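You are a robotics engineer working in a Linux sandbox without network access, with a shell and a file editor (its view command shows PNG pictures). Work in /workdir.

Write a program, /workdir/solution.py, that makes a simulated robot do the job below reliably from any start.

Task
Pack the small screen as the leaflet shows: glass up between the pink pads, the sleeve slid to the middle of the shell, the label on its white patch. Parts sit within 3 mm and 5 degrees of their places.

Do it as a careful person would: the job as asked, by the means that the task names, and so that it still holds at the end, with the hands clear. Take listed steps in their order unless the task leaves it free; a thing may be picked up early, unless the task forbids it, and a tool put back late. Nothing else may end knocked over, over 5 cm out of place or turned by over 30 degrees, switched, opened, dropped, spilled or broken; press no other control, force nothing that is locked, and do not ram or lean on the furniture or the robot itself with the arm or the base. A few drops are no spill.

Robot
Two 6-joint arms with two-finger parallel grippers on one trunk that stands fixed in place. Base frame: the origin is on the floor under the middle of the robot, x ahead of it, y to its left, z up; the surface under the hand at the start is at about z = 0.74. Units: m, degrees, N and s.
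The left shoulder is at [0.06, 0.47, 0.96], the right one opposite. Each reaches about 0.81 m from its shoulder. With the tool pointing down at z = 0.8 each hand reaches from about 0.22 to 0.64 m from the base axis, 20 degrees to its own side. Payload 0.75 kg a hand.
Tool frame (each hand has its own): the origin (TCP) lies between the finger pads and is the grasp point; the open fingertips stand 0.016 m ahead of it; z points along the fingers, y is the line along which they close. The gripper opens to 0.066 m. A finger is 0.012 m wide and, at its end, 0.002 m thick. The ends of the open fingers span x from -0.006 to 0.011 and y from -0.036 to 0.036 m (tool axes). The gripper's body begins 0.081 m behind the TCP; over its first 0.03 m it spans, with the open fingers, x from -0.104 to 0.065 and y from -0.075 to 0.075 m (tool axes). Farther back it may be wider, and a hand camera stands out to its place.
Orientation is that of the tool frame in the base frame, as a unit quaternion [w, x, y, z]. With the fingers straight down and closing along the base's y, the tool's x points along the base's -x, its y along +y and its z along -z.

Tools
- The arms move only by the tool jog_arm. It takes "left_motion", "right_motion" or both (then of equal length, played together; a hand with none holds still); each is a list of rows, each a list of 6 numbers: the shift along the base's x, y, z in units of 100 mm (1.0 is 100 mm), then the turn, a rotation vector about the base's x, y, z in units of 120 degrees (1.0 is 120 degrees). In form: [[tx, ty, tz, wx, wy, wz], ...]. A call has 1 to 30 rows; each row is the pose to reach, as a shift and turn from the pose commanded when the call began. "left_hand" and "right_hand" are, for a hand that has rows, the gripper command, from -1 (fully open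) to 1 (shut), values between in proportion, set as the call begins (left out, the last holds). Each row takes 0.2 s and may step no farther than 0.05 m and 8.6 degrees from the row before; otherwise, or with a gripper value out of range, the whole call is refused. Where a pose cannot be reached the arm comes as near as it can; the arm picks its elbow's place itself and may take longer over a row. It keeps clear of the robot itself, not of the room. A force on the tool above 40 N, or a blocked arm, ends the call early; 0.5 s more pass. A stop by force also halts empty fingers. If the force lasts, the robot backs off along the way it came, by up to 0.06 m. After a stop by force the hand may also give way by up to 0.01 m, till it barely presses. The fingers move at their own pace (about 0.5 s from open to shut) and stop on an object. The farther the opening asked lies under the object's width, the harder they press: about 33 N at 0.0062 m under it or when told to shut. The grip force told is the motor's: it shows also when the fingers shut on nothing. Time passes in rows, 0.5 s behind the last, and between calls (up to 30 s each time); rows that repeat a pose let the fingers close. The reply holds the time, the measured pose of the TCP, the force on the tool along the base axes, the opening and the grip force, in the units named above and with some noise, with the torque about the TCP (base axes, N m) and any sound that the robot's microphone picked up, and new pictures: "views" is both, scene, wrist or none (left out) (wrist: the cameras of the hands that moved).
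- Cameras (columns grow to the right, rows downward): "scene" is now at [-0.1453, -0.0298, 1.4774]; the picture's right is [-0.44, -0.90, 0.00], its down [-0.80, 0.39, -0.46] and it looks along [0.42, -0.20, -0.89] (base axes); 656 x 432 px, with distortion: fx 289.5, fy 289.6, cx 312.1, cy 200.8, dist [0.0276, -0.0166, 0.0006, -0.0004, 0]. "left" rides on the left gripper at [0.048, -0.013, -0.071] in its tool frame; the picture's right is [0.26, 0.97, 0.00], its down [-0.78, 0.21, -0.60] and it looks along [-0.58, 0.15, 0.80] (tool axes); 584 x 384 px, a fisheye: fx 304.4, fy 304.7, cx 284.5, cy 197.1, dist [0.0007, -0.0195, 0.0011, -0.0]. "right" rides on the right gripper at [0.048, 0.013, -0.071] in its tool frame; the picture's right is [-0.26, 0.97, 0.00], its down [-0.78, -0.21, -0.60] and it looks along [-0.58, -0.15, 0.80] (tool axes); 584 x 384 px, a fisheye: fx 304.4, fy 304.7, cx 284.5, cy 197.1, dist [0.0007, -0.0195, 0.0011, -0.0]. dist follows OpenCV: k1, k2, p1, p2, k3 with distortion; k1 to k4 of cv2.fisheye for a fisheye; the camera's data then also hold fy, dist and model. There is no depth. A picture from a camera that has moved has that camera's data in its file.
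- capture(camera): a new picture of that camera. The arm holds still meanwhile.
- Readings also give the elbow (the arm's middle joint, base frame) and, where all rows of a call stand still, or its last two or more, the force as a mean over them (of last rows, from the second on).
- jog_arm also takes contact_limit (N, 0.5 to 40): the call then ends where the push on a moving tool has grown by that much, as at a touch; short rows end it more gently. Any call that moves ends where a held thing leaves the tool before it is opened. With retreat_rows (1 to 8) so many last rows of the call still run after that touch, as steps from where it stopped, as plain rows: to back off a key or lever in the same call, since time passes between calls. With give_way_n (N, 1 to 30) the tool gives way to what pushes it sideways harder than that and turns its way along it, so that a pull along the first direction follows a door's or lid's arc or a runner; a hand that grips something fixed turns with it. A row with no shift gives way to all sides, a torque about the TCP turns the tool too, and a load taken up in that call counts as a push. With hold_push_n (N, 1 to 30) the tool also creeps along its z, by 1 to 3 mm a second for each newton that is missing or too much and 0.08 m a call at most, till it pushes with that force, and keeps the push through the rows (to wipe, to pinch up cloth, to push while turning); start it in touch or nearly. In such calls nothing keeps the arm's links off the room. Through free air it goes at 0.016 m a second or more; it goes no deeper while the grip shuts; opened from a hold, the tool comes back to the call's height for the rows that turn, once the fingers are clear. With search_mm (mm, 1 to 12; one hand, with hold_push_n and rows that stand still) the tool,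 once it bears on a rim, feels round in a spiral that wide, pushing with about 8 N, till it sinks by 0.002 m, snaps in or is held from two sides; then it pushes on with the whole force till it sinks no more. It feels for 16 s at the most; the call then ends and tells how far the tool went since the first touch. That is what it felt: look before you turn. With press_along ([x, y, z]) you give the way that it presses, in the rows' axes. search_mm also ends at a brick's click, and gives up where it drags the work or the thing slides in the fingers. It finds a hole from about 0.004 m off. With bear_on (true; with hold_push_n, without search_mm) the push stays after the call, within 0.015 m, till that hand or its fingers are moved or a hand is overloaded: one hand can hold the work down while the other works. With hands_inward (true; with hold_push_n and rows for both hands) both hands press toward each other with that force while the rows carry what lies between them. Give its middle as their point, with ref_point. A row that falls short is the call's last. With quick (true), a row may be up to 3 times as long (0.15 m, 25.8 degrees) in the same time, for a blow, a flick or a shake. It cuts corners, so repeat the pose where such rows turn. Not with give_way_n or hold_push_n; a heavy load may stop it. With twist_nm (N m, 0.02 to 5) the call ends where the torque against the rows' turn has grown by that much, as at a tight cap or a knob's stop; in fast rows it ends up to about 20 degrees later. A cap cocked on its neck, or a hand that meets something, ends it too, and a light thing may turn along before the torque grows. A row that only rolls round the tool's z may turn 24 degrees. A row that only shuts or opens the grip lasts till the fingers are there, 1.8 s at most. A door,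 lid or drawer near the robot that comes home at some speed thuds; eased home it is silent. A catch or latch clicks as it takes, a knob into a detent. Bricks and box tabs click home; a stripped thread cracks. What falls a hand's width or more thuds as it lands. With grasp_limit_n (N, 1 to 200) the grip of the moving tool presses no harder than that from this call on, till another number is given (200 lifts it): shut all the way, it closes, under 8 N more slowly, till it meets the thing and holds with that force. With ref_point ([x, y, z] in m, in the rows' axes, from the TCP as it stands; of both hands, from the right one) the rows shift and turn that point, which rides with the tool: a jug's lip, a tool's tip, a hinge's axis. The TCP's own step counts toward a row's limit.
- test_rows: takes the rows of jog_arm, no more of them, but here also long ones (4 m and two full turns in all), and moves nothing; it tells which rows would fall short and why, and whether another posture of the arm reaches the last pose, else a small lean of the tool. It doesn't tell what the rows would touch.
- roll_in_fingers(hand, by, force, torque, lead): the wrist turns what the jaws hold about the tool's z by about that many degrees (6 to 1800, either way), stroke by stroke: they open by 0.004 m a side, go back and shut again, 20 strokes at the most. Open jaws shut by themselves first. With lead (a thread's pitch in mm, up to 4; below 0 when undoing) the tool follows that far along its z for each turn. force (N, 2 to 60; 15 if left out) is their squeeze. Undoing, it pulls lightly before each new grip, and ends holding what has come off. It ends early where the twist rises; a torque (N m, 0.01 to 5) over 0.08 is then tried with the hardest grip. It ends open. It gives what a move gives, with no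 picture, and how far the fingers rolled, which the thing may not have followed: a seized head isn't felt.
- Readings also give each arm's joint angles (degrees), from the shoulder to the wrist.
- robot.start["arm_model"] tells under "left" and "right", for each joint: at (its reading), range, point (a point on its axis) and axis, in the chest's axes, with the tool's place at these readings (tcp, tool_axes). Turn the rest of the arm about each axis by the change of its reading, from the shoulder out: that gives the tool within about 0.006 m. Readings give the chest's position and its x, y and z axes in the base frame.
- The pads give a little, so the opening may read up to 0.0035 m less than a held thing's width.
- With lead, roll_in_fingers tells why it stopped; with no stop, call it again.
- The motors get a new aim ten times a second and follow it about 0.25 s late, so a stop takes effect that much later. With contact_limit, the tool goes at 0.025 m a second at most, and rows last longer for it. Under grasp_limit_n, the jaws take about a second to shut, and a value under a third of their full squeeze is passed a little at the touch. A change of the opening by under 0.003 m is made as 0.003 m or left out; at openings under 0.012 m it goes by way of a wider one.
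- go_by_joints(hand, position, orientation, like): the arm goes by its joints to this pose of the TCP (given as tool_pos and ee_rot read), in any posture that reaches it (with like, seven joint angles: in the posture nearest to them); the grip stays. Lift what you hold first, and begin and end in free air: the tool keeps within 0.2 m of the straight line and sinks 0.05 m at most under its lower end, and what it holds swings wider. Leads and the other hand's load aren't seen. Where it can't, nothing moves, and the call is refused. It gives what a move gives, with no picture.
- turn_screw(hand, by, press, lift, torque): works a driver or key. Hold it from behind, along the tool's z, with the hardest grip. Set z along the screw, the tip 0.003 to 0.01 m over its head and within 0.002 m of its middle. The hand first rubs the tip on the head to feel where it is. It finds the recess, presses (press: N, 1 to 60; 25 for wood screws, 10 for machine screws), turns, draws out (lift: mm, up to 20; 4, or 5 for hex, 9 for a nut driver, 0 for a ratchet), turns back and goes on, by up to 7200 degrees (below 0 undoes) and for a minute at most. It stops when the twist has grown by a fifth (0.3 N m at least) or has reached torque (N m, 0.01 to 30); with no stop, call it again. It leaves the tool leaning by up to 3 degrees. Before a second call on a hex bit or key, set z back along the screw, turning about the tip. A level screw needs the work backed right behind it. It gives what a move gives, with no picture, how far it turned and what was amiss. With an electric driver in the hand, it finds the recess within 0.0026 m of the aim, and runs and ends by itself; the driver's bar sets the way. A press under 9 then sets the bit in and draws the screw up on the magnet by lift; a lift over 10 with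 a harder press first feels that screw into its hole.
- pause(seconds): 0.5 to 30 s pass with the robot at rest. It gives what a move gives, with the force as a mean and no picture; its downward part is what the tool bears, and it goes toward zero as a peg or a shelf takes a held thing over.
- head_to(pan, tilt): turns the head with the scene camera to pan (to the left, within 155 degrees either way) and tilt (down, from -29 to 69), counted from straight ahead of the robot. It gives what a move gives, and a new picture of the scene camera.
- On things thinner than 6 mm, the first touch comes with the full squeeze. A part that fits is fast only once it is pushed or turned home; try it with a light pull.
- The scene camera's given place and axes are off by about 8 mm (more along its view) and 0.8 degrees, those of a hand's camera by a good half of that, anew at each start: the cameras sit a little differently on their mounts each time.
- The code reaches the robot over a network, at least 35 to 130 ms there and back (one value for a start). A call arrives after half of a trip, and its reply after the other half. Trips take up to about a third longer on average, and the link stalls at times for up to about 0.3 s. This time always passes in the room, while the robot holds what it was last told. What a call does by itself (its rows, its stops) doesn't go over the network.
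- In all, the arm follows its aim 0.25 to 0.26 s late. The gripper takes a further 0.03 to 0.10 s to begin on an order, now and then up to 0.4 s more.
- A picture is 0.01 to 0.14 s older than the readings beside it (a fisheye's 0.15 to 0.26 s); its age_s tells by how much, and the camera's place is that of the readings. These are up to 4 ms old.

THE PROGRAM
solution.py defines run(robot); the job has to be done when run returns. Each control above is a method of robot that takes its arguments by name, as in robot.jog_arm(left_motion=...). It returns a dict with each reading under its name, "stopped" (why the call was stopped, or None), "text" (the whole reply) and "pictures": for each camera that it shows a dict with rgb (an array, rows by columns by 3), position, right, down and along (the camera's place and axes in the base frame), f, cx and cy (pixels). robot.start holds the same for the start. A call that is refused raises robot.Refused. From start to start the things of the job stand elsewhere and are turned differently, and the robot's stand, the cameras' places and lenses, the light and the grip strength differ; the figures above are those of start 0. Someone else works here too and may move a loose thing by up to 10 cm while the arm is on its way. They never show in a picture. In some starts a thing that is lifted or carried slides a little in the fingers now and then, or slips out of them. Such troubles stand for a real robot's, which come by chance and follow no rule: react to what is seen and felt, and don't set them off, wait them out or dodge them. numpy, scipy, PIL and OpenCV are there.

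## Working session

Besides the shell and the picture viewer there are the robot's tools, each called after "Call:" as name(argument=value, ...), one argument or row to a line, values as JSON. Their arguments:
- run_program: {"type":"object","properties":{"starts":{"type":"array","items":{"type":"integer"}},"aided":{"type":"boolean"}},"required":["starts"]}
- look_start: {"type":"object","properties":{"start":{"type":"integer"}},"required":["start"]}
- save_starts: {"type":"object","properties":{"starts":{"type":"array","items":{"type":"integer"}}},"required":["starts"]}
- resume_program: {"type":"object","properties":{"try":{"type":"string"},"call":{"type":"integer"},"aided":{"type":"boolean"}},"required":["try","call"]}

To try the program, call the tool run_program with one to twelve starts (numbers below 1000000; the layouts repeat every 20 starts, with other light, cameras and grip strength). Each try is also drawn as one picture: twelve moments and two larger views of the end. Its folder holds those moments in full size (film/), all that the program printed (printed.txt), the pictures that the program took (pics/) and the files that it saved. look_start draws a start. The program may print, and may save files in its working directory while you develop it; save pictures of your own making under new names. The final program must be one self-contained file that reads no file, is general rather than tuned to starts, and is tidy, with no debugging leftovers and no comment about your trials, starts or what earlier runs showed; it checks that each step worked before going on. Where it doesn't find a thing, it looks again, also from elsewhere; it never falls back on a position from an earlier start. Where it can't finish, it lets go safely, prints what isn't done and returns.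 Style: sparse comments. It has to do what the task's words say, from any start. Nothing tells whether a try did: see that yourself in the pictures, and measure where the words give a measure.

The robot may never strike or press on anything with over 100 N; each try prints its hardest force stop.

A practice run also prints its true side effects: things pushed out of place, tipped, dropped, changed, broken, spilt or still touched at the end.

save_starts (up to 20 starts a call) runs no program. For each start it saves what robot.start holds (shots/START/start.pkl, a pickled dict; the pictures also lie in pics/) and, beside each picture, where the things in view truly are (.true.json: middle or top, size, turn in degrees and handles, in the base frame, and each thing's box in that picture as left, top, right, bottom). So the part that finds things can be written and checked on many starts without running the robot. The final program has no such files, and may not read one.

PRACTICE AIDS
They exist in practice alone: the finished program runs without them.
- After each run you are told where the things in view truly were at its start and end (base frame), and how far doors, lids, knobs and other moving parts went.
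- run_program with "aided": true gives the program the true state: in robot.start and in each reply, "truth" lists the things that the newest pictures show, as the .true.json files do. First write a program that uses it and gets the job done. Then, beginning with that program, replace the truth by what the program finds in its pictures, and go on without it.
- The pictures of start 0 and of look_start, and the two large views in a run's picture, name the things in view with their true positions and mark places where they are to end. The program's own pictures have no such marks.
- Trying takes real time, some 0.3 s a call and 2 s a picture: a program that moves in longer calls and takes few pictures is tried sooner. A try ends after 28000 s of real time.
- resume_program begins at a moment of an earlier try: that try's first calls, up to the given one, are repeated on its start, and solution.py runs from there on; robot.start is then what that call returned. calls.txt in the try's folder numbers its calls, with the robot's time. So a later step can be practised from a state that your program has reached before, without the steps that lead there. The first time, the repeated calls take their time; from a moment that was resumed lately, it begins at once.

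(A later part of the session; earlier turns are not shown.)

```bash
cd /workdir; cat src/p6_job.py
```

```text
# ---------------------------------------------------------------- the job

POCKET_HALF, DIP = 49.8 * MM, 5
LANE = SHELL_HALF + SLEEVE_HALF + 0.012
SNUG, STRADDLE, PUSH_WIDTH, PINCH_WIDTH, DAB_WIDTH, LEEWAY = 0.057, 0.048, 0.026, 0.044, 0.013, 0.041
LEANS = ((20, 0), (20, 180), (30, 180), (10, 0), (30, 0), (10, 180), (0, 0), (40, 0), (40, 180))
TAB, PEELED = shift(-38 * MM, 0, BLOCK_H + 0.6 * MM), shift(0.023, 0, 0.045)
# Pressing the label down so many mm from the patch's middle draws its free end back by so many; more if it is steep.
CLAMP_AT, DRAWN_BACK, POISED = 21, 2.0, 9
LETTERS = (6, 35), (-12, 12)
BESIDE = ((0, 0.065), (0, -0.065), (0.12, 0), (0.06, 0.08), (0.06, -0.08), (0.12, -0.04), (-0.04, -0.065))
RIM = ([np.linspace((x, -20, 14), (x, 20, 14), 12) * MM for x in (-51, 51)]
       + [np.linspace((20 * end, y, 14), (48 * end, y, 14), 12) * MM for end in (-1, 1) for y in (-26.2, 26.2)])


def leaning_back(behind, height, lean, flip):
    """The fingertips so many mm behind a thing's middle, the hand leaning away from it."""
    return side_grasp(-behind, height, -lean, 180) if flip else side_grasp(behind, height, lean)


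def pinch(swing, flip):
    """The fingertips on the label's tab. They come at it from aside by swing."""
    aside = np.sin(swing * DEG)
    return shift(-5.5 * MM * abs(aside), -4 * MM * aside) @ turn("y", 90) @ turn("x", swing) @ turn("z", flip)


def scoop(slope, slid=0.0):
    """The fingers at a label that has slid so far: the lower one under the tab, then risen, then both shut on it."""
    tab, height, cos = TAB @ shift(slid), 4 * MM + np.clip(slid, 0, 5 * MM), np.cos(slope * DEG)
    depth = min(14 * MM, (16.5 * MM - slid) / cos)
    touching = tab @ shift(-14 * MM) @ turn("y", slope) @ shift(depth, 0, PINCH_WIDTH / 2)
    shut = tab @ shift(height * np.tan(slope * DEG / 2), 0, height) @ turn("y", slope)
    return shift(z=-3 * MM / cos) @ touching, shift(z=12 * MM * np.sin(slope * DEG)) @ touching, shut


def strain(way):
    """How apt a pinch is to shove the label along its liner instead of lifting the tab."""
    return way[0] + abs(way[1]) / 5


def laying(slope, rise):
    """The label's pinched end over the patch, when the free end is in place and the label rises from there."""
    chord = LABEL_FREE * (1 - ((slope - rise) * DEG) ** 2 / 8)
    free_end = shift(LABEL_HALF + (DRAWN_BACK + 0.04 * (slope - 40)) * MM)
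    return free_end @ turn("y", rise) @ shift(-chord) @ turn("y", slope - rise)


def steep(slope):
    """A rise at which the label's free end touches without sticking."""
    return slope / 3 + 17


def dab(along, lean, flip):
    """The fingertips' lower corners on the patch, so many mm toward the label's free end."""
    return HALF_TURN @ leaning_back(along - 5 * (lean > 0), 0, lean, flip)


class Job(Handler):
    def __init__(self, robot):
        super().__init__(robot)
        self.rest, self.block, first, second, screen, self.shell, self.sleeve, self.label = self.things.values()
        self.parts, self.level, self.caution, self.steepest = [first, screen, second], FLOOR, 0, 40
        self.spot = self.lettering = self.bed = self.slope = self.lean = None

    def get_ready(self):
        for arm in self.arms:
            self.calibrate(arm)
        self.survey(self.rest, self.block, *self.parts, self.shell, self.sleeve)
        for arm in self.arms:
            self.find(self.shell, arm)
        for thing in (self.sleeve, self.block, self.rest):
            self.find(thing)
        # The trunk hides the table's near edge from the head.
        self.view_from(self.left, np.array([0.25, -0.05, TABLE_Z]), 0.16, -90)
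        self.chart(self.last_view)
        note('table', self.tabletop.points[self.tabletop.vertices].round(3).tolist())
        self.block.home = self.block.pose
        first, _, second = self.parts
        if first.pose is not None and second.pose is not None and first.pose[1, 3] > second.pose[1, 3]:
            first.name, second.name = second.name, first.name
            self.parts.reverse()

    # ------------------------------------------------------------ where to work

    def is_free(self, T, half, *but, side=0.04):
        """Whether a strip of table is free; unless told, it is as wide as the open fingers."""
        points = carry(T, np.mgrid[-half:half:9j, -side:side:5j, 0.003:0.003:1j].reshape(3, -1).T)
        edges = self.tabletop.equations
        return (points[:, 0].min() > TABLE_AREA[0] and (points[:, :2] @ edges[:, :2].T + edges[:, 2]).max() < 0
                and all(body.distance(there, points).min() > 0.012 for body, there in self.scenery(*but)))

    @staticmethod
    def facing(T, way=(0.3, -1, 0)):
        """The pose, or its half turn, that points that way: from the left arm toward the right, unless told."""
        return T if T[:3, 0] @ way > 0 else T @ HALF_TURN

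    def bearing(self, x, y):
        return np.arctan2(y - self.left.base[1, 3], x - self.left.base[0, 3]) / DEG

    def spots(self, near_x, near_y):
        """Places on the table about in line with the left arm, those near a point first."""
        spots = itertools.product(np.arange(0.24, 0.47, 0.02), np.arange(-0.27, 0.16, 0.02), range(-30, 41, 10))
        spots = sorted(spots, key=lambda s: np.hypot(s[0] - near_x, s[1] - near_y) + 0.004 * abs(s[2]))
        return [flat(x, y, self.bearing(x, y) + swing) for x, y, swing in spots]

    def can_load_at(self, spot, lean):
        return (abs(yaw_of(spot) - self.bearing(*spot[:2, 3])) < 25
                and self.suits(self.left, spot @ side_grasp(3, FLOOR + 2 * MM, lean), OPEN, (self.shell,), 5))

    def can_finish_at(self, spot, pinches, margin=5, side=1):
        """Whether the sleeve can be slid on and labelled, from the shell's right (side 1) or left (side -1)."""
        pusher, lane = (self.left, spot @ shift(LANE)) if side > 0 else (self.right, spot @ HALF_TURN @ shift(LANE))
        return (self.is_free(lane, SHELL_HALF, self.shell, self.sleeve) and self.plan_slide(lane, pusher, LANE, margin)
                and self.plan_move(self.sleeve, lane, (self.shell,), margin=margin - 2)
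                and any(self.peelings(self.patch(lane), pinches, margin)))

    def drag(self, top, ways, thing, *inside):
        """Slides a thing along the first way that suits, by the fingertips on its top."""
        here, things = flat(*thing.pose[:2, 3], yaw_of(thing.pose)), (thing, *inside)
        arms = [arm for arm in self.by_distance(here) if not arm.held]
        ways = (way for way in ways if self.is_free(way @ here, SHELL_HALF, *things, side=0.03))
        for way, arm, lean in ((way, arm, lean) for way in ways for arm in arms for lean in LEANS):
            touch = flat(*here[:2, 3], 180) @ leaning_back(np.clip(198 - here[0, 3] / MM, 8, 22), top, *lean)
            if all(self.suits(arm, T @ touch, PUSH_WIDTH, things, 1) for T in (shift(-0.008), way)):
                note('drag', arm.side, lean, sv(way), sv(thing.pose))
                self.park(self.other(arm))
                self.travel(arm, shift(z=0.05) @ touch)
                self.confirm(arm, thing)
                arm.open_to(PUSH_WIDTH)
                self.poise(arm, touch, 3, 8 * MM)
                arm.press(touch[2, 3], 3 * MM)
                arm.trace([shift(*share * way[:2, 3], -4 * MM) @ touch for share in np.linspace(0, 1, 20)])
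                note('dragged', sv(arm.pose), arm.reply[arm.side + '_ft_force'])
                arm.lift(0.03)
                arm.open_to(OPEN)
                for each in things:
                    self.put(each, way @ each.pose, each.spread(20, 10))
                self.find(thing)
                return

    def draw_out(self, thing, top):
        """Slides a thing outward if it lies too near the trunk for any grip."""
        x, grasps = thing.pose[0, 3], itertools.product(self.arms, side_grasps(thing))
        if x < 0.26 and not any(self.can_grip(arm, thing, grasp, OPEN, 1) for arm, grasp in grasps):
            sides = (0, -0.04, 0.04, -0.08, 0.08, -0.12, 0.12)
            self.drag(top, (shift(to - x, aside) for aside in sides for to in (0.295, 0.275)), thing)

    def drag_pack(self, suitable):
        """Slides the sleeve, with the shell in it, to the nearest place where its patch lies suitably."""
        ways = sorted(itertools.product(np.arange(-0.08, 0.13, 0.02), np.arange(-0.14, 0.15, 0.02)), key=norm)
        ways = (shift(*way) for way in ways if norm(way) > 0.01 and suitable(shift(*way) @ self.patch()))
        inside = inv(self.sleeve.pose) @ self.shell.pose
        self.drag(SLEEVE_H, ways, self.sleeve, self.shell)
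        self.put(self.shell, self.sleeve.pose @ inside, self.shell.spread(3, 2))

    def bring_shell(self, suitable):
        """Leaves the shell where it is or moves it to the handiest suitable spot. Tells whether there is one."""
        shell, here = self.shell, self.facing(self.shell.pose)
        if self.is_free(here, SHELL_HALF + 0.01, shell) and suitable(here):
            self.spot = here
            return True
        for spot in self.spots(0.28, 0.01):
            if self.is_free(spot, SHELL_HALF + 0.01, shell) and suitable(spot) and self.plan_move(shell, spot):
                self.spot = spot
                self.move(shell, spot)
                return True
        return False

    def arrange_for_loading(self):
        """The shell has to be in line with the left arm, at best where the rest of the job can be done, too."""
        if self.spot is not None and is_near(self.spot, self.facing(self.shell.pose), 0.012, 6):
            return
        self.draw_out(self.shell, self.level)
        pinches = self.pinches(4)
        for finish, lean in itertools.product((True, False), (DIP, DIP + 10, DIP + 20)):
            if self.bring_shell(lambda T: self.can_load_at(T, lean) and (not finish or self.can_finish_at(T, pinches))):
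                return
        raise Trouble("there is no room to load the shell")

    def arrange_for_finishing(self):
        """Tells on which side of the shell the sleeve is to lie."""
        self.draw_out(self.shell, self.level)
        self.draw_out(self.sleeve, SLEEVE_H)
        pinches = self.pinches(3) or self.pinches(0)
        for side in (1, -1):
            if self.can_finish_at(self.facing(self.shell.pose), pinches, 2 + self.caution, side):
                return side
        for margin, side in itertools.product((5, 2, 1), (1, -1)):
            if self.bring_shell(lambda T: self.can_finish_at(T, pinches, margin + self.caution, side)):
                return side
        self.caution, self.steepest = 0, min(self.steepest + 5, 55)
        raise Trouble("there is no room to slide the sleeve and label it")

    # ------------------------------------------------------------ pads and screen

    def cover(self, arm, part):
        """How much of the pocket has the part's colour in a hand's last picture."""
        self.aim(self.last_view, arm, self.shell, part)
        inside = np.mgrid[-44:45:4, -20:21:4, 4:5].reshape(3, -1).T * MM + [0, 0, self.level]
        colour = "pink" if part.kind is PAD else "dark"
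        return self.last_view.share(colour, carry(self.expect(arm, self.shell)[0], inside))[0]

    def is_seated(self, arm, part):
        """Whether the pocket shows the part's colour, and the whole rim lies bare around it."""
        shell, unseen = self.shell, list(RIM)
        for height, swing in ((0.05, 0), (0.07, 60), (0.07, -60), (0.1, 0)):
            if not self.view_from(arm, shell.pose[:3, 3], height, yaw_of(arm.pose @ DOWN) + swing, shell):
                continue
            cover, T = self.cover(arm, part), self.expect(arm, shell)[0]
            rims = [self.last_view.share("grey", carry(T, strip)) for strip in unseen]
            note('seat', part.name, 'share %.2f' % cover, ' '.join('%.2f/%d' % r for r in rims))
            if cover < 0.5 or any(count > 5 and bare < 0.3 for bare, count in rims):
                return False
            unseen = [strip for strip, (bare, count) in zip(unseen, rims) if count <= 5 or bare < 0.75]
            if not unseen:
                return True
        return False

    def dipped(self, arm):
        """The pocket's frame, tilted to bring down the end that is nearer to an arm."""
        return self.facing(self.shell.pose, (self.shell.pose - arm.base)[:3, 3]) @ shift(z=self.level) @ turn("y", -DIP)

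    def insert(self, arm, part, there):
        """The end that leads on the shoulder's arc goes in first and draws the shell into line."""
        shell, outward = self.shell, self.dipped(arm)[:3, 0]
        facing = inv(shell.pose) @ self.facing(shell.pose, outward)
        end = inv(there) @ self.facing(there, outward) @ shift(-49 * MM)

        def over(height, inside):
            low_end = shell.pose @ facing @ shift(inside - POCKET_HALF, 0, SHELL_H + height)
            return low_end @ turn("y", -DIP) @ inv(end) @ inv(arm.grip)

        def merit(T):
            return min(self.room(arm, T, but=(shell,), wary=6 * MM), 3 * MM), min(self.in_sight(arm, T, shell), 32)

        beside = [over(height, 0) @ shift(along, aside * np.sign(arm.mount[1, 3]))
                  for height in (0.01, 0.025, 0.045, 0.065) for along in (0, -0.02) for aside in (0.032, 0.02, 0.045)]
        self.travel(arm, max(beside, key=merit), 0.025)
        self.confirm(arm, shell, part)
        if arm.pose[2, 3] > over(0.018, 0)[2, 3]:
            arm.go(over(0.018, 0), 0.008)
        arm.go(over(0.007, 0), 0.008)
        for attempt in range(3):
            self.refine(arm, shell)
            point = (arm.grip @ end)[:3, 3]
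            way = arm.levers(point)[:, 1]
            gate = shift(*way * 2 * MM / way[2]) @ over(0, 2 * MM - self.level / 16)
            if attempt == 0:
                arm.go(gate, 0.005)
            note('gate', sv(inv(shell.pose @ facing) @ arm.pose @ arm.grip @ end))
            arm.settle(gate, (0.6, 0.25, 1) if attempt else (2, 1, 1.5), point, np.c_[shell.pose[:3, :2], unit(way)])
        note('gate', sv(inv(shell.pose @ facing) @ arm.pose @ arm.grip @ end))
        arm.sink_to(TABLE_Z + self.level + max(MM, arm.pose[2, 3] - carry(arm.pose, point)[2] - 0.5 * MM))
        note('down', sv(inv(shell.pose @ facing) @ arm.pose @ arm.grip))
        self.loosen(shell, 3)
        shell.look = "loaded"
        self.release(arm, 0.06)
        arm.open_to(OPEN)

    def put_aside(self, part, landmark, opening):
        """Lays a part that is hard to get at on the bare table. The hand leans less than it, to clear the table."""
        roll = np.arcsin(part.pose[2, 1]) / DEG
        low_edge = shift(y=-np.sign(roll) * GRIPS[part.kind].width / 2)
        spots = [T for T in self.spots(*part.pose[:2, 3]) if self.is_free(T, 0.05, part)]
        spots.sort(key=lambda T: not (self.can_load_at(T, 0) or self.can_load_at(T, 20)))
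        spots = [T @ half @ shift(z=4 * MM) for T in spots[:100] for half in (np.eye(4), HALF_TURN)]
        for grasp, less, arm in itertools.product(side_grasps(part, (3, 20, -14, 35, -35)),
< truncated lines 270-499 >
...r lean in (20, 10, 0))
            push = next((T for T in pushes if self.suits(arm, block.pose @ T, STRADDLE, (block,), 1)), None)
            note('room', here, there, way * 1000, push is not None and sv(push))
            if here <= max(there, 42) or way < 5 * MM or push is None or not self.is_free(goal, 0.04, block):
                return
            self.travel(arm, shift(z=0.05) @ block.pose @ push)
            self.confirm(arm, block)
            arm.open_to(STRADDLE)
            arm.go(block.pose @ push, 0.008)
            # Rising meanwhile keeps the fingers from pressing the block to the table.
            for beyond in (0, 5 * MM, 10 * MM):
                ahead, _, risen = (inv(block.pose) @ arm.pose - push)[:3, 3]
                if ahead < way - 3 * MM:
                    arm.go(block.pose @ shift(way + beyond, 0, risen + 8 * MM) @ push, 0.004)
                    note('pushed', sv(inv(block.pose @ push) @ arm.pose), arm.reply['right_ft_force'])
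            arm.go(shift(*-8 * MM * goal[:3, 0]) @ arm.pose, 0.004)
            arm.lift(0.04)
            arm.open_to(OPEN)
            self.put(block, goal, block.spread(20, 10))
            self.find(block, arm)

    def peelings(self, patch, pinches, margin):
        """Those of the pinches with which the label can also be laid."""
        can_lay = functools.lru_cache(None)(lambda *hold: self.plan_laying(patch, pinch(*hold), margin))
        return (way for way in pinches if can_lay(*way[1:]))

    def plan_laying(self, patch, hold, margin=1):
        """The label's slope, and the lean of the left hand that holds it down. Steep slopes are a last resort."""
        but, pack = (self.shell, self.sleeve, self.label), [(SLEEVE, patch @ shift(z=-SLEEVE_H - 2 * MM))]
        for slope in range(40, 66 if margin < 2 else 46, 5):
            touch, laid = (patch @ laying(slope, rise) @ hold for rise in (slope, steep(slope)))
            poses, beside = (touch, laid, shift(*-0.03 * patch[:3, 0]) @ laid), [(hand_body(13), laid)]
            if (self.room(self.right, laid, DAB_WIDTH, but, pack) > 0
                    and all(self.suits(self.right, T, DAB_WIDTH, but, margin) for T in poses)):
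                for lean in itertools.product((35, 30, 40, 25, 20), (0, 180)):
                    T = patch @ dab(CLAMP_AT, *lean)
                    if (self.suits(self.left, T, DAB_WIDTH, but, margin)
                            and self.room(self.left, T, DAB_WIDTH, bodies=beside) > (margin - 6) * MM / 2):
                        return slope, lean
        return None

    def find_label(self):
        """How far the label has slid along its liner; None if it is not on the block."""
        arm = self.right
        self.find(self.block, arm)
        tab = self.expect(arm, self.block)[0] @ TAB
        if self.lettering is None:
            self.lettering = self.last_view.flatten(tab, *LETTERS)
        seen = self.read_label(arm, arm.camera @ tab @ shift(8 * MM))
        return None if seen is None else (inv(arm.camera @ tab) @ seen)[0, 3]

    def peel(self):
        """Lifts the tab with the lower finger, and keeps that one in place while the hand closes."""
        arm, block, slid = self.right, self.block, self.find_label()
        if slid is None:
            raise Trouble("the label is not on its block")
        arm.open_to(PINCH_WIDTH)
        ways = (way for margin in (3, 0) for way in self.peelings(self.patch(), self.pinches(margin), margin))
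        for slope, *way in ways:
            hold, (under, risen, shut) = pinch(*way), scoop(slope, slid)
            if self.route(arm, block.pose @ under @ hold @ shift(z=-0.03)):
                break
        else:
            pinches = self.pinches(3) or self.pinches(0)
            self.drag_pack(lambda patch: any(self.peelings(patch, pinches, 5)))
            self.steepest = min(self.steepest + 5, 55)
            raise Trouble("the label is out of reach")
        note('pinch', slope, way, slid * 1000)
        self.travel(arm, block.pose @ under @ hold @ shift(z=-0.03))
        for back in (0.013, 0):
            self.confirm(arm, block)
            arm.go(block.pose @ under @ hold @ shift(z=-back), 0.006)
        arm.settle(block.pose @ under @ hold, (1.2, 1.2, 1.2), angles=(2, 2, 2))
        arm.picture()  #dev
        arm.go(block.pose @ risen @ hold, 0.004)
        arm.picture()  #dev
        for width in (0.028, DAB_WIDTH):
            arm.open_to(width)
            arm.go(block.pose @ shut @ shift(z=(width - DAB_WIDTH) / 2) @ hold, 0.004)
        arm.settle(block.pose @ shut @ hold, (1.2, 1.2, 1.2), angles=(2, 2, 2))
        arm.picture()  #dev
        arm.open_to(0, 20)
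        arm.held, arm.grip = self.label, inv(hold)
        arm.go(block.pose @ PEELED @ shut @ hold, 0.004)
        arm.picture()  #dev

    def see_label(self, slope):
        """Shows the label to the left camera, against the table, and measures how it stands in the fingers."""
        left, right, patch, looks = self.left, self.right, self.patch(), 0
        for (rise, distance), (x, y) in itertools.product(((0.012, 0.06), (0.035, 0.06), (0.035, 0.085)), BESIDE):
            there = patch @ shift(x, y, rise) @ laying(slope, slope)
            showing = there @ inv(right.grip)
            bodies = self.scenery() + [(hand_body(0), showing), (LABEL, there)]
            T = self.viewpoint(left, carry(there, [LABEL_FREE / 2, 0, 0]), distance, yaw_of(patch) + 180, bodies)
            if T is None or right.ease(showing) < 0 or self.room(right, showing, bodies=self.scenery()) < 5 * MM:
                continue
            self.park(left)
            self.travel(right, showing, 0.025)
            self.travel(left, T)
            self.look(left)
            view = self.last_view
            self.aim(view, left, self.label)
            guess = slide_search(view, LABEL, inv(view.pose) @ right.pose @ right.grip, 8 * MM, 6)
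            for loose in (1, 10):
                fit = Fit(view, LABEL, guess, spread_of(4, 4, 0.05 * loose, 0.3 * loose, 5), (9, 7, 5, 3, 2, 2))
                note('label q %.2f n %d' % (fit.quality, fit.count), sv(inv(right.grip) @ inv(right.pose) @ view.pose @ fit.T))
                if fit.good:
                    right.grip = inv(right.pose) @ view.pose @ fit.T
                    self.lettering = view.flatten(fit.T, *LETTERS)
                    return True
            looks += 1
            if looks == 4:
                break
        return False

    def laying_plan(self):
        hold = inv(self.right.grip)
        plan = self.plan_laying(self.patch(), hold, -2)
        if plan is None:
            self.drag_pack(lambda patch: self.plan_laying(patch, hold, 4))
            raise Trouble("the label cannot be brought to its patch")
        return plan

    def sight(self, arm):
        """The patch in a hand's frame, from the hand's last picture alone."""
        self.aim(self.last_view, arm, self.sleeve)
        guess = self.expect(arm, self.sleeve)[0]
        fit = Fit(self.last_view, self.sleeve.body, guess, spread_of(2, 2, 2, 0.3, 0.5))
        note('sight', arm.side, 'q %.2f n %d' % (fit.quality, fit.count), sv(inv(guess) @ fit.T))
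        return inv(arm.pose) @ self.patch(arm.pose @ arm.camera @ (fit.T if fit.quality > 0.8 else guess))

    def read_label(self, arm, guess):
        """The label's pose in a hand's frame, by its lettering in the last picture and in the guess's plane."""
        tries = [guess @ shift(0.02) @ turn("z", yaw) for yaw in range(-12, 13)]
        scores = np.array([cv2.matchTemplate(self.last_view.flatten(inv(arm.camera) @ T, (-24, 25), (-22, 22)),
                                             self.lettering, cv2.TM_CCOEFF_NORMED) for T in tries])
        best, x, y = np.unravel_index(scores.argmax(), scores.shape)
        note('read %.2f' % scores.max(), sv(inv(guess) @ tries[best] @ shift((x / 2 - 30) * MM, (y / 2 - 10) * MM)))
        return tries[best] @ shift((x / 2 - 30) * MM, (y / 2 - 10) * MM) if scores.max() > 0.55 else None

    def bring_label(self):
        """Peels the label and measures it over its patch."""
        left, right, sleeve = self.left, self.right, self.sleeve
        self.find(sleeve, left)
        if not right.held:
            self.peel()
        slope, lean = self.laying_plan()

        def over(patch, height):
            return shift(z=height * MM) @ patch @ laying(slope, slope) @ inv(right.grip)

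        self.park(left)
        self.travel(right, over(self.patch(), 14), 0.025)
        self.look(right)
        if not self.see_label(slope) and self.find_label() is not None:
            right.held = None
            raise Trouble("the label is still on its block")
        slope, lean = self.slope, self.lean = self.laying_plan()
        note('lay', slope, lean)
        self.park(left)
        self.travel(right, over(self.patch(), 10), 0.025)
        self.travel(left, shift(z=0.045) @ self.patch() @ dab(40, *lean))
        # The right camera sees the label edge on and the left one face on, each together with the patch.
        self.look(right)
        from_right = self.sight(right)
        self.confirm(left, sleeve)
        across = self.sight(left) @ inv(from_right)
        seen = self.read_label(left, across @ right.grip)
        if seen is None:
            raise Trouble("the label does not show over its patch")
        right.grip, self.bed = inv(across) @ seen, right.pose @ from_right

    def lay_label(self):
        """The right hand sets the free end down steeply, where it still slides; the left one holds it down."""
        left, right, lean = self.left, self.right, self.lean
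        laid, clamp = self.bed @ laying(self.slope, steep(self.slope)), self.patch() @ dab(CLAMP_AT, *lean)

        def steady(*within):
            right.settle(laid @ inv(right.grip), within, carry(right.grip, [0.02, 0, 0]), laid[:3, :3], (1, 1, 1))
            right.play([right.relaxed()] * 2)
            note('poised', sv(inv(laid) @ right.pose @ right.grip))

        left.open_to(DAB_WIDTH)
        if right.held:
            right.go(shift(z=0.001) @ laid @ inv(right.grip), 0.005)
            steady(0.5, 0.6, 0.7)
        self.poise(left, clamp, 1, POISED * MM)
        if right.held:
            right.read(left.reply)
            steady(0.7, 0.9, 1)
            left.press(clamp[2, 3], 4 * MM)
            note('dab', (inv(self.patch()) @ (left.pose - clamp))[:3, 3] * 1000, left.reply['left_ft_force'])
            right.read(left.reply)
            note('tacked', sv(inv(laid) @ right.pose @ right.grip))
            right.open_to(DAB_WIDTH)
            right.held = None
        left.press(clamp[2, 3], 3 * MM)
        note('dab', (inv(self.patch()) @ (left.pose - clamp))[:3, 3] * 1000, left.reply['left_ft_force'])
        right.go(shift(*carry(self.bed, [-0.035, 0, 0.008]) - self.bed[:3, 3]) @ right.pose, 0.003)
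        left.go(shift(z=0.045) @ self.patch() @ dab(40, *lean), 0.01)
        left.open_to(OPEN)
        self.loosen(self.sleeve, 3)
        self.confirm(left, self.sleeve)
        if not self.label_shows(left, 8 * MM, 10):
            raise Trouble("the label has not stayed on its patch")

    def smooth(self):
        """Presses the label on, from its free end to its tab."""
        self.find(self.sleeve, self.left)
        stations, both = (21, 11, 1, -10, -21), (self.shell, self.sleeve)
        for margin, arm, lean in itertools.product((10, 1), self.arms, ((0, 0), (0, 180), *LEANS)):
            if all(self.suits(arm, self.patch() @ dab(x, *lean), DAB_WIDTH, both, margin) for x in stations):
                break
        else:
            raise Trouble("no hand can press the label on")
        self.park(self.other(arm))
        self.hover(arm, self.sleeve, self.patch()[:3, 0], shift(z=SLEEVE_H) @ dab(stations[0], *lean), DAB_WIDTH)
        for along in stations:
            goal = self.patch() @ dab(along, *lean)
            self.poise(arm, goal, 3, 8 * MM)
            arm.press(goal[2, 3], 3 * MM)
            note('smooth', (inv(self.patch()) @ (arm.pose - goal))[:3, 3] * 1000, arm.reply[arm.side + '_ft_force'])
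            arm.lift(0.006)
        self.loosen(self.sleeve, 3)

    def label_shows(self, arm, distance, angle):
        """Whether the last picture shows the label so near to its place."""
        patch, middle = self.sight(arm), shift(LABEL_FREE - LABEL_HALF)
        seen = self.read_label(arm, patch @ inv(middle))
        if seen is not None: print('label', sv(inv(patch) @ seen @ middle))  #dev
        return seen is not None and is_near(patch, seen @ middle, distance, angle)

    def inspect(self):
        for arm, yaw in ((self.left, 180), (self.right, 0)):
            if (self.view_from(arm, self.patch()[:3, 3], 0.04, yaw_of(self.patch()) + yaw, self.sleeve)
                    and self.label_shows(arm, 3 * MM, 5)):
                return
        raise Trouble("the label does not lie on the middle of its patch")

    # ------------------------------------------------------------ from beginning to end

    def attempt(self, step, tries):
        """Does a step, and begins it anew when it goes wrong."""
        for tries_left in reversed(range(tries)):
            try:
                self.clear_hands()
                return step()
            except Exception as trouble:
                note('TROUBLE', trouble); isinstance(trouble, Trouble) or note(traceback.format_exc())
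                if not tries_left:
                    raise
                print(f"Trying again, since {trouble}.")

    def withdraw(self):
        """Lets go of everything and takes the hands out of the way."""
        with contextlib.suppress(Trouble, self.robot.Refused):
            self.clear_hands()
        for arm in self.arms:
            with contextlib.suppress(Trouble, self.robot.Refused):
                arm.open_to(OPEN)
                arm.held = None
                arm.lift(0.02)
                self.park(arm)


def run(robot):
    job = Job(robot)
    steps = {"finding the things": job.get_ready,
             "making room at the label's block": job.make_room,
             "laying the first pad in": lambda: job.load(job.parts[0]),
             "laying the screen in": lambda: job.load(job.parts[1]),
             "laying the second pad in": lambda: job.load(job.parts[2]),
             "sliding the sleeve on": job.slide,
             "bringing the label to its patch": job.bring_label,
             "laying the label down": job.lay_label,
             "pressing the label on": job.smooth,
             "checking the sleeve": lambda: job.slide((2.2, 2.2, 2.5)),
             "checking the label": job.inspect}
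    for name, step in list(steps.items()):
        try:
            job.attempt(step, 3 if step in (job.lay_label, job.inspect) else 15)
        except Exception as trouble:
            note(traceback.format_exc())
            print(f"Stopped: {trouble}. Not done: {', '.join(steps)}.")
            break
        del steps[name]
    job.withdraw()
```

```bash
cd /workdir; sed -n 215,450p src/p6_job.py
```

```text
                return False
            unseen = [strip for strip, (bare, count) in zip(unseen, rims) if count <= 5 or bare < 0.75]
            if not unseen:
                return True
        return False

    def dipped(self, arm):
        """The pocket's frame, tilted to bring down the end that is nearer to an arm."""
        return self.facing(self.shell.pose, (self.shell.pose - arm.base)[:3, 3]) @ shift(z=self.level) @ turn("y", -DIP)

    def insert(self, arm, part, there):
        """The end that leads on the shoulder's arc goes in first and draws the shell into line."""
        shell, outward = self.shell, self.dipped(arm)[:3, 0]
        facing = inv(shell.pose) @ self.facing(shell.pose, outward)
        end = inv(there) @ self.facing(there, outward) @ shift(-49 * MM)

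        def over(height, inside):
            low_end = shell.pose @ facing @ shift(inside - POCKET_HALF, 0, SHELL_H + height)
            return low_end @ turn("y", -DIP) @ inv(end) @ inv(arm.grip)

        def merit(T):
            return min(self.room(arm, T, but=(shell,), wary=6 * MM), 3 * MM), min(self.in_sight(arm, T, shell), 32)

        beside = [over(height, 0) @ shift(along, aside * np.sign(arm.mount[1, 3]))
                  for height in (0.01, 0.025, 0.045, 0.065) for along in (0, -0.02) for aside in (0.032, 0.02, 0.045)]
        self.travel(arm, max(beside, key=merit), 0.025)
        self.confirm(arm, shell, part)
        if arm.pose[2, 3] > over(0.018, 0)[2, 3]:
            arm.go(over(0.018, 0), 0.008)
        arm.go(over(0.007, 0), 0.008)
        for attempt in range(3):
            self.refine(arm, shell)
            point = (arm.grip @ end)[:3, 3]
            way = arm.levers(point)[:, 1]
            gate = shift(*way * 2 * MM / way[2]) @ over(0, 2 * MM - self.level / 16)
            if attempt == 0:
                arm.go(gate, 0.005)
            note('gate', sv(inv(shell.pose @ facing) @ arm.pose @ arm.grip @ end))
            arm.settle(gate, (0.6, 0.25, 1) if attempt else (2, 1, 1.5), point, np.c_[shell.pose[:3, :2], unit(way)])
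        note('gate', sv(inv(shell.pose @ facing) @ arm.pose @ arm.grip @ end))
        arm.sink_to(TABLE_Z + self.level + max(MM, arm.pose[2, 3] - carry(arm.pose, point)[2] - 0.5 * MM))
        note('down', sv(inv(shell.pose @ facing) @ arm.pose @ arm.grip))
        self.loosen(shell, 3)
        shell.look = "loaded"
        self.release(arm, 0.06)
        arm.open_to(OPEN)

    def put_aside(self, part, landmark, opening):
        """Lays a part that is hard to get at on the bare table. The hand leans less than it, to clear the table."""
        roll = np.arcsin(part.pose[2, 1]) / DEG
        low_edge = shift(y=-np.sign(roll) * GRIPS[part.kind].width / 2)
        spots = [T for T in self.spots(*part.pose[:2, 3]) if self.is_free(T, 0.05, part)]
        spots.sort(key=lambda T: not (self.can_load_at(T, 0) or self.can_load_at(T, 20)))
        spots = [T @ half @ shift(z=4 * MM) for T in spots[:100] for half in (np.eye(4), HALF_TURN)]
        for grasp, less, arm in itertools.product(side_grasps(part, (3, 20, -14, 35, -35)),
                                                  (0.5, 0.6, 0.7, 0.8, 0.35, 0), self.arms):
            askew = low_edge @ turn("x", -less * roll) @ inv(low_edge) @ grasp
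            if self.can_grip(arm, part, shift(z=MM) @ askew, opening, 1):
                spot = next((T for T in spots if self.suits(arm, T @ grasp, OPEN, (part,), 1)), None)
                if spot is not None:
                    note('aside', arm.side, less, sv(grasp), sv(inv(self.shell.pose) @ part.pose), landmark.name)
                    self.clasp(arm, part, askew, landmark, opening)
                    arm.held, arm.grip, part.home = part, inv(grasp), spot
                    arm.lift(0.02)
                    self.loosen(self.shell, 3)
                    self.travel(arm, spot @ grasp, 0.025)
                    self.release(arm, OPEN)
                    return True
        return False

    def fell_into_place(self, part):
        """Sees what has become of a part that was lost near the shell. One that is perched on the rim is put aside."""
        shell, self.shell.look = self.shell, "loaded"
        self.loosen(shell, 3)
        self.put(part, part.pose, part.spread(20, 10))
        seen = self.view_from(self.left, part.pose[:3, 3], 0.11, 0, part)
        self.find(shell, self.left)
        if self.is_seated(self.left, part):
            return True
        beside = seen and (np.abs(inv(shell.pose) @ part.pose)[:2, 3] > (8 * MM, 5 * MM)).any()
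        if self.cover(self.left, part) > 0.8 and not beside:
            # In the pocket its edges cannot be told from the walls', so the hand goes by the shell.
            self.put(part, shell.pose @ shift(z=self.level + 3.5 * MM), part.spread(20, 10))
            self.put_aside(part, shell, OPEN)
        return False

    def fetch(self, part):
        """Takes up a part, after putting it aside or the shell away if it lies badly."""
        for _ in range(3):
            self.find(part)
            self.draw_out(part, part.pose[2, 3] - TABLE_Z + 3 * MM)
            plans = (self.plan_move(part, self.dipped(arm), (self.shell,), [arm]) for arm in self.arms)
            plan = next(filter(None, plans), None)
            if (plan is None or tilt_of(part.pose) > 4) and self.put_aside(part, part, SNUG):
                self.put(part, part.pose, part.spread(20, 10))
            elif plan is None:
                self.spot = None
                self.arrange_for_loading()
            else:
                arm, grasp, there = plan
                note("plan", arm.side, sv(grasp), sv(inv(self.shell.pose) @ part.pose))
                self.take(arm, part, grasp)
                return arm, there
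        raise Trouble(f"no hand can bring the {part.name} to the shell")

    def load(self, part):
        """Lays a pad or the screen into the shell."""
        near = part.pose is not None and norm((part.pose - self.shell.pose)[:2, 3]) < 0.12
        if not (near and self.fell_into_place(part)):
            if not near:
                self.find(self.shell, self.left if self.spot is not None else None)
                self.arrange_for_loading()
            arm, there = self.fetch(part)
            self.insert(arm, part, there)
            if not self.is_seated(arm, part):
                raise Trouble(f"the {part.name} does not lie in the shell")
        self.level += SCREEN_H if part.kind is SCREEN else PAD_H
        part.pose, self.shell.body = None, shell_body(self.level)

    # ------------------------------------------------------------ sleeve

    def plan_slide(self, lane, pusher, distance, margin=0):
        """How one hand holds the sleeve down while the other pushes the shell along the lane's x into it."""
        holder, both = self.other(pusher), (self.shell, self.sleeve)
        holds = [HALF_TURN @ leaning_back(34, SLEEVE_H, *lean) for lean in LEANS]
        holds = [hold for hold in holds if self.suits(holder, lane @ hold, PUSH_WIDTH, both, margin)]
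        for push in (leaning_back(SHELL_HALF / MM + 7.6 - lean / 10, 3.5 * MM, lean, flip) for lean, flip in LEANS):
            if all(self.suits(pusher, lane @ shift(-d) @ push, PUSH_WIDTH, both, margin) for d in (0, distance + 0.01)):
                for hold in holds:
                    if self.room(pusher, lane @ push, PUSH_WIDTH, bodies=[(hand_body(26), lane @ hold)]) > 2 * MM:
                        return hold, push
        return None

    def hover(self, arm, thing, way, pose, width=PUSH_WIDTH):
        """Measures a thing that points a given way from above a pose on it; then the fingers close in."""
        arm.open_to(OPEN)
        self.travel(arm, shift(z=0.05) @ self.facing(thing.pose, way) @ pose)
        self.confirm(arm, thing)
        arm.open_to(width)
        return self.facing(thing.pose, way) @ pose

    def patch_is_gone(self, arm):
        """Whether a hand's last picture shows something else where the white patch is expected."""
        self.aim(self.last_view, arm, self.sleeve)
        points = np.mgrid[-24:25:4, -14:15:4, 17:18].reshape(3, -1).T * MM
        white, count = self.last_view.share("bright", carry(self.expect(arm, self.sleeve)[0], points))
        return count > 10 and white < 0.4

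    def push_home(self, pusher, way, hold, push, lead):
        shell, sleeve, holder = self.shell, self.sleeve, self.other(pusher)
        note('lane', sv(inv(self.facing(sleeve.pose, way)) @ self.facing(shell.pose, way)), sv(hold), sv(push))
        self.park(pusher)
        goal = self.hover(holder, sleeve, way, hold)
        self.poise(holder, goal, 3, 8 * MM)
        holder.press(goal[2, 3], 3 * MM)
        note('press', sv(inv(goal) @ holder.pose), holder.reply[holder.side + '_ft_force'])
        self.loosen(sleeve, 1.5)
        T, entered = self.overlap()
        if entered:
            start = self.hover(pusher, sleeve, way, shift(-abs(T[0, 3]) - 0.006) @ push)
        else:
            start = self.hover(pusher, shell, way, shift(-0.006) @ push)
        if self.patch_is_gone(pusher):
            raise Trouble("the sleeve is not under the holding hand")
        self.descend(pusher, start, 1.5)
        holder.read(pusher.reply)
        lane, held_at = self.facing(sleeve.pose, way), holder.pose
        note('lane', sv(inv(lane) @ self.facing(shell.pose, way)))

        def home():
            holder.read(pusher.reply)
            return lane @ shift((holder.pose - held_at)[:3, 3] @ lane[:3, 0])

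        def to_go():
            return -(inv(home()) @ pusher.pose @ inv(push))[0, 3]

        for d in (100, 85, 65, 45, 25, 12, 5):
            if to_go() > (d + 3) * MM:
                pusher.go(home() @ shift(-d * MM) @ push, 0.004)
                note('push', d, sv(inv(lane) @ pusher.pose @ inv(push)), 'holder', sv(inv(lane) @ home()), pusher.reply[pusher.side + '_ft_force'], pusher.reply[holder.side + '_ft_force'])
        # Near the end, the pushing hand's own camera tells how far its fingers are from the sleeve.
        sleeve.pose = home() @ inv(lane) @ sleeve.pose
        shell.pose = home() @ shift(-min(to_go(), abs(T[0, 3])), 0, 0.6 * MM)
        self.loosen(sleeve, 2)
        self.look(pusher, sleeve)
        lane, held_at = self.facing(sleeve.pose, way) @ shift(lead), holder.pose
        for _ in range(12):
            if to_go() > 0.5 * MM and is_near(held_at, holder.pose, 4 * MM, 3):
                pusher.shove(lane[:3, 0] * min(0.8 * to_go(), 3 * MM))
                note('shove', sv(inv(lane) @ pusher.pose @ inv(push)), 'holder', sv(inv(lane) @ home()))
        self.put(shell, self.facing(sleeve.pose) @ shift(z=0.6 * MM), shell.spread(2, 2))
        pusher.go(shift(*-0.012 * lane[:3, 0]) @ shift(z=0.002) @ pusher.pose, 0.005)
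        self.loosen(sleeve, 2)
        for arm in (pusher, holder):
            arm.lift(0.03)
            arm.open_to(OPEN)

    def overlap(self):
        """The shell's pose in the sleeve's frame, and whether it has entered."""
        lane = self.facing(self.sleeve.pose)
        T = inv(lane) @ self.facing(self.shell.pose, lane[:3, 0])
        return T, abs(T[0, 3]) < SHELL_HALF + SLEEVE_HALF - 3 * MM and abs(T[1, 3]) < 5 * MM

    def gauge(self):
        """Measures sleeve and shell anew."""
        shell, sleeve, (before, entered) = self.shell, self.sleeve, self.overlap()
        self.find(sleeve)
        if not entered:
            self.find(shell, self.left)
            return self.overlap()
        self.put(shell, self.facing(sleeve.pose) @ shift(before[0, 3], 0, 0.6 * MM), spread_of(4, 1, 0.5, 0.1, 1))
        for yaw, arm in itertools.product((0, 60, -60), (self.right, self.left)):
            if self.view_from(arm, sleeve.pose[:3, 3], 0.09, yaw, sleeve, shell):
                return self.overlap()
        raise Trouble("the shell does not show in the sleeve")

    def line_up(self, side):
        """Sets the sleeve down with its mouth before the shell's end."""
        lead, planned = 0, self.facing(self.shell.pose)
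        for attempt in range(4):
            T = self.overlap()[0]
            gap, aside = carry(inv(T), [-side * SLEEVE_HALF, 0, 0])[:2] * (side, 1) - (SHELL_HALF, 0)
            note('line', sv(T), gap * 1000, aside * 1000)
            if abs(aside) < 1.8 * MM and abs(yaw_of(T)) < 3 and 0 < gap < 0.02:
                return
            lead -= np.clip(0.7 * aside, -2 * MM, 2 * MM) * (attempt > 0)
            self.move(self.sleeve, self.facing(self.shell.pose) @ shift(side * LANE, lead))
            self.find(self.shell, self.left)
            if not is_near(planned, self.facing(self.shell.pose), 8 * MM, 4):
                raise Trouble("the shell has moved")
        raise Trouble("the sleeve does not come into line")

    def slide(self, limits=(1.5, 1.5, 2, 2.4)):
        """Pushes the shell into the sleeve until both ends stand out alike."""
        if not self.gauge()[1]:
            self.line_up(self.arrange_for_finishing())
```

```bash
cd /workdir; cat src/p3_arm.py
```

```text
# ---------------------------------------------------------------- arms

LINKS = [shift(), shift(0.0595, 0, 0.3), shift(z=0.2), shift(z=0.1), shift(z=0.1047), shift(z=0.095)]
LOWEST, HIGHEST = np.array([[-150, -100, 30, -130, 12, -170], [150, 67, 170, 130, 122, 170]])
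SIGNS = {"left": np.array([-1, 1, 1, -1, 1, -1]), "right": np.ones(6)}
DOWN = turn("y", 180)
# An arm's errors: joint offsets, height, the tool's seat, and a rest that changes with posture.
ERRORS = np.r_[2, 0.8, 0.8, 2.5, 2, 2, 1.5 * MM, [MM] * 3, [0.3 * DEG] * 3, [0.6 * MM] * 3, [0.15 * DEG] * 3]
POSTURAL = slice(13, 19)


def chain(base, q):
    frames = [base]
    for axis, angle, link in zip("zyyzyz", q, LINKS):
        frames.append(frames[-1] @ turn(axis, angle) @ link)
    return frames


def solve(base, T):
    """The joint angles for a tool pose, elbow up; None beyond reach."""
    upper, kink, fore = np.hypot(0.0595, 0.3), np.arctan2(0.0595, 0.3), 0.3
    x, y, z = carry(inv(base) @ T, [0, 0, -0.1997])
    cosine = (x * x + y * y + z * z - upper ** 2 - fore ** 2) / (2 * upper * fore)
    if abs(cosine) > 1:
        return None
    bend = np.arccos(cosine)
    lean = np.arctan2(np.hypot(x, y), z) - np.arctan2(fore * np.sin(bend), upper + fore * cosine)
    q = np.array([np.arctan2(y, x), lean - kink, bend + kink]) / DEG
    R = (turn("z", q[0]) @ turn("y", q[1] + q[2])).T[:3, :3] @ T[:3, :3]
    return np.r_[q, np.array([np.arctan2(R[1, 2], R[0, 2]), np.arccos(R[2, 2]), np.arctan2(R[2, 1], -R[2, 0])]) / DEG]


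def sag_and_friction(q):
    """By how many degrees a joint's command has to lead it: always, and in the sense of its motion."""
    frames = chain(np.eye(4), q)
    levers = np.array([np.cross((frames[5] - F)[:3, 3], F[:3, axis])[2] for F, axis in zip(frames, (2, 1, 1, 2, 1, 2))])
    return (0, 0.28, 0.28, 0, 0, 0) - 3.05 * levers, (0.28, 0.19, 0.17, 0.11, 0.2, 0.22) + np.abs(levers)


def gap_between(A, B):
    """Distance and angle (degrees) between two poses."""
    twist = to_twist(inv(A) @ B)
    return norm(twist[:3]), norm(twist[3:]) / DEG


def is_near(A, B, distance, angle):
    return bool(np.less(gap_between(A, B), (distance, angle)).all())


class Arm:
    """One arm. Its poses are those of the point between the fingertips, where it truly is."""

    def __init__(self, robot, side):
        self.robot, self.side = robot, side
        self.base = shift(*np.add(robot.start["chest position"], robot.start["arm_model"][side]["point"][1]))
        self.errors = np.zeros(len(ERRORS))
        self.read(robot.start)
        self.mount = self.given_mount = inv(self.reading) @ View(robot.start["pictures"][side]).pose
        self.held, self.grip, self.last_look = None, np.eye(4), self.pose
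        self.trunk_gap = 11 * MM
        self.anchor()

    def anchor(self):
        """Rows count from the commanded pose, which only an absolute move makes known."""
        self.command = chain(self.base, self.q + sag_and_friction(self.q)[0])[-1]
        orientation = np.roll(Rotation.from_matrix(self.command[:3, :3]).as_quat(), 1)
        try:
            self.read(self.robot.go_by_joints(hand=self.side, position=self.command[:3, 3].tolist(),
                                              orientation=orientation.tolist()))
        except self.robot.Refused:
            self.command = self.reading

    def read(self, reply):
        side, self.reply = self.side, reply
        q = np.delete(reply[side + "_joint angles"], 2) * SIGNS[side]
        self.reading = chain(self.base, q)[-1]
        self.reading[:3, 3] = reply[side + "_tool_pos"]
        self.q = solve(self.base, self.reading)
        self.width, self.squeeze = reply[side + "_width"], reply[side + "_grip_force"]

    def seat(self, errors):
        return from_twist(errors[7:13]) @ from_twist(errors[POSTURAL]) @ TIP

    def pose_at(self, q, errors=None):
        errors = self.errors if errors is None else errors
        return chain(shift(z=errors[6]) @ self.base, q + errors[:6])[-1] @ self.seat(errors)

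    @property
    def pose(self):
        return self.pose_at(self.q)

    @property
    def camera(self):
        return inv(TIP) @ self.mount

    def angles_for(self, T):
        q = solve(shift(z=self.errors[6]) @ self.base, T @ inv(self.seat(self.errors)))
        return None if q is None else q - self.errors[:6]

    def ease(self, T):
        """The degrees that the joints have to spare at a pose."""
        q = self.angles_for(T)
        return -np.inf if q is None else np.minimum(q - LOWEST, HIGHEST - q).min()

    def keeps_posture(self, A, B):
        """Whether the wrist gets from one pose to the other without swinging round."""
        a, b = self.angles_for(A), self.angles_for(B)
        return a is not None and b is not None and np.abs(a - b).max() < 100

    def picture(self):
        self.read(self.robot.pause(seconds=0.5))
        view = View(self.robot.capture(camera=self.side)["pictures"][self.side])
        view.pose = self.pose @ self.camera
        return view

    def play(self, commands, **options):
        """Sends joint commands as rows of tool poses."""
        poses = [chain(self.base, q)[-1] for q in commands]
        rows = [[*(T - self.command)[:3, 3] * 10, *to_twist(T @ inv(self.command))[3:] / DEG / 120] for T in poses]
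        reply = self.robot.jog_arm(**{self.side + "_motion": np.round(rows, 6).tolist()}, **options)
        self.read(reply)
        self.command = poses[-1]
        if reply["stopped"] or "out of reach" in reply["text"]:
            self.trunk_gap += 4 * MM * ("body" in reply["text"])
            self.anchor()
            raise Trouble(f"the {self.side} arm was stopped: {reply['stopped'] or 'out of reach'}")

    def follow(self, path, **options):
        """Runs through joint angles. A joint that need not move keeps its command."""
        commands, before = [solve(self.base, self.command)], self.q
        for q in path:
            sag, friction = sag_and_friction(q)
            moved = np.abs(q - before) > 0.06
            command = np.where(moved, q + sag + 0.9 * friction * np.sign(q - before), commands[-1])
            distance, angle = gap_between(chain(self.base, commands[-1])[-1], chain(self.base, command)[-1])
            commands += list(np.linspace(commands[-1], command, 2 + int(max(distance / 0.045, angle / 7.5)))[1:])
            before = np.where(moved, q, before)
        for i in range(1, len(commands), 20):
            self.play(commands[i:i + 20], **options)

    def trace(self, poses):
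        path = [self.angles_for(T) for T in poses]
        if any(q is None for q in path):
            raise Trouble(f"the {self.side} arm cannot reach")
        self.follow(path + path[-1:])

    def line(self, start, goal, pace):
        """Joint angles along a straight line of the fingertips, or None."""
        a, b = self.angles_for(start), self.angles_for(goal)
        if a is None or b is None:
            return None
        swing = max(np.abs(b - a).max(), gap_between(start, goal)[1])
        count = int(np.ceil(1.5 * max(gap_between(start, goal)[0] / pace, swing / min(6.5, pace * 400), 0.1)))
        path = []
        for s in np.linspace(0, 1, count + 1)[1:]:
            s = s * s * (3 - 2 * s)
            T = self.pose_at(a + s * (b - a))
            T[:3, 3] = (start + s * (goal - start))[:3, 3]
            path.append(self.angles_for(T))
        return None if any(q is None for q in path) else path

    def go(self, goal, pace=0.02):
        path = self.line(self.pose, goal, pace)
        if path is None:
            raise Trouble(f"the {self.side} arm cannot reach")
        self.follow(path + path[-1:] * 2)

    def lift(self, height):
        """Goes straight up. An arm at full stretch also draws back a little."""
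        back = unit((self.base - self.pose)[:3, 3]) * 0.005 * (self.q[2] < LOWEST[2])
        self.go(shift(*back) @ shift(z=height) @ self.pose, 0.008)

    def relaxed(self):
        """The command that leaves no joint straining against its friction. The wrist has a little play."""
        free, play = self.q + sag_and_friction(self.q)[0], np.repeat((0, 0.25), 3)
        return np.clip(solve(self.base, self.command), free - play, free + play)

    def levers(self, point=(0, 0, 0)):
        """How a point of the hand moves for each degree of the three big joints."""
        return slopes(lambda d: carry(self.pose_at(self.q + np.r_[d, 0, 0, 0]), point), 3)[1]

    def nudge(self, miss):
        """Moves joints by a little. The wrist goes in jerks, so it rests unless it is asked to move."""
        command, (sag, friction) = solve(self.base, self.command), sag_and_friction(self.q)
        slack = np.maximum(0.75 * friction - np.sign(miss) * (command - self.q - sag), 0)
        command = command + 0.75 * miss + np.sign(miss) * slack
        command[3:] = np.where(miss == 0, self.relaxed(), command)[3:]
        self.play([command] * 2)

    def shove(self, way):
        """Adds a small shift to the command, which the hand follows once friction gives."""
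        self.play([solve(self.base, self.command) + np.r_[np.linalg.solve(self.levers(), way), 0, 0, 0]] * 2)

    def settle(self, goal, within, point=(0, 0, 0), axes=np.eye(3), angles=(0.9, 0.9, 0.25)):
        """Creeps in free air until a point of the hand is in place, within limits (mm) along the axes."""
        limits = np.multiply(within, MM)
        for attempt in range(25):
            wrist = np.r_[(self.angles_for(goal) - self.q)[3:5], to_twist(inv(self.pose) @ goal)[5] / DEG]
            wrist[np.abs(wrist) < np.multiply(angles, 1 if attempt < 8 else 3)] = 0
            off = inv(axes) @ (carry(goal, point) - carry(self.pose, point))
            if wrist.any():
                self.nudge(np.r_[0, 0, 0, wrist])
            elif (np.abs(off) > limits).any():
                miss = np.linalg.solve(self.levers(point), axes @ np.where(np.abs(off) > limits / 2, off, 0))
                self.nudge(np.r_[np.where(np.abs(miss) > 0.025, miss, 0), 0, 0, 0])
            else:
                return

    def sink(self, depth):
        """Commands the fingertips lower by the shoulder alone, which keeps them on a smooth arc."""
        shoulder, (sag, friction), count = np.arange(6) == 1, sag_and_friction(self.q), int(depth / (1.5 * MM)) + 1
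        start = np.where(shoulder, np.maximum(solve(self.base, self.command), self.q + sag + 0.7 * friction),
                         self.relaxed())
        step = shoulder * -depth / self.levers()[2, 1]
        self.play([start + step * min(1, (i + 1) / count) for i in range(min(count + 1, 30))])

    def sink_to(self, height):
        for _ in range(4):
            depth = self.pose[2, 3] - height
            if depth < 0.6 * MM:
                return
            self.sink(max(0.7 * depth, depth - 1.5 * MM))

    def press(self, height, beyond):
        """Comes down on a surface. The soft joints make about a newton of each millimetre beyond it."""
        self.sink_to(height + 3.5 * MM)
        self.sink(max(self.pose[2, 3] - height, 0) + beyond)

    def open_to(self, width, force=200, lower=0.0):
        """Moving fingers shake the joints loose, so these are relieved meanwhile, or asked to sink a little."""
        if min(width, self.width) > OPEN - MM:
            return
        command = self.relaxed() - (np.arange(6) == 1) * lower / self.levers()[2, 1]
        grip = {self.side + "_hand": 1 - 2 * width / OPEN}
        self.play([command] * (3 if force > 20 else 1), grasp_limit_n=force, **grip)
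        if force <= 20:
            self.read(self.robot.pause(seconds=2))
```

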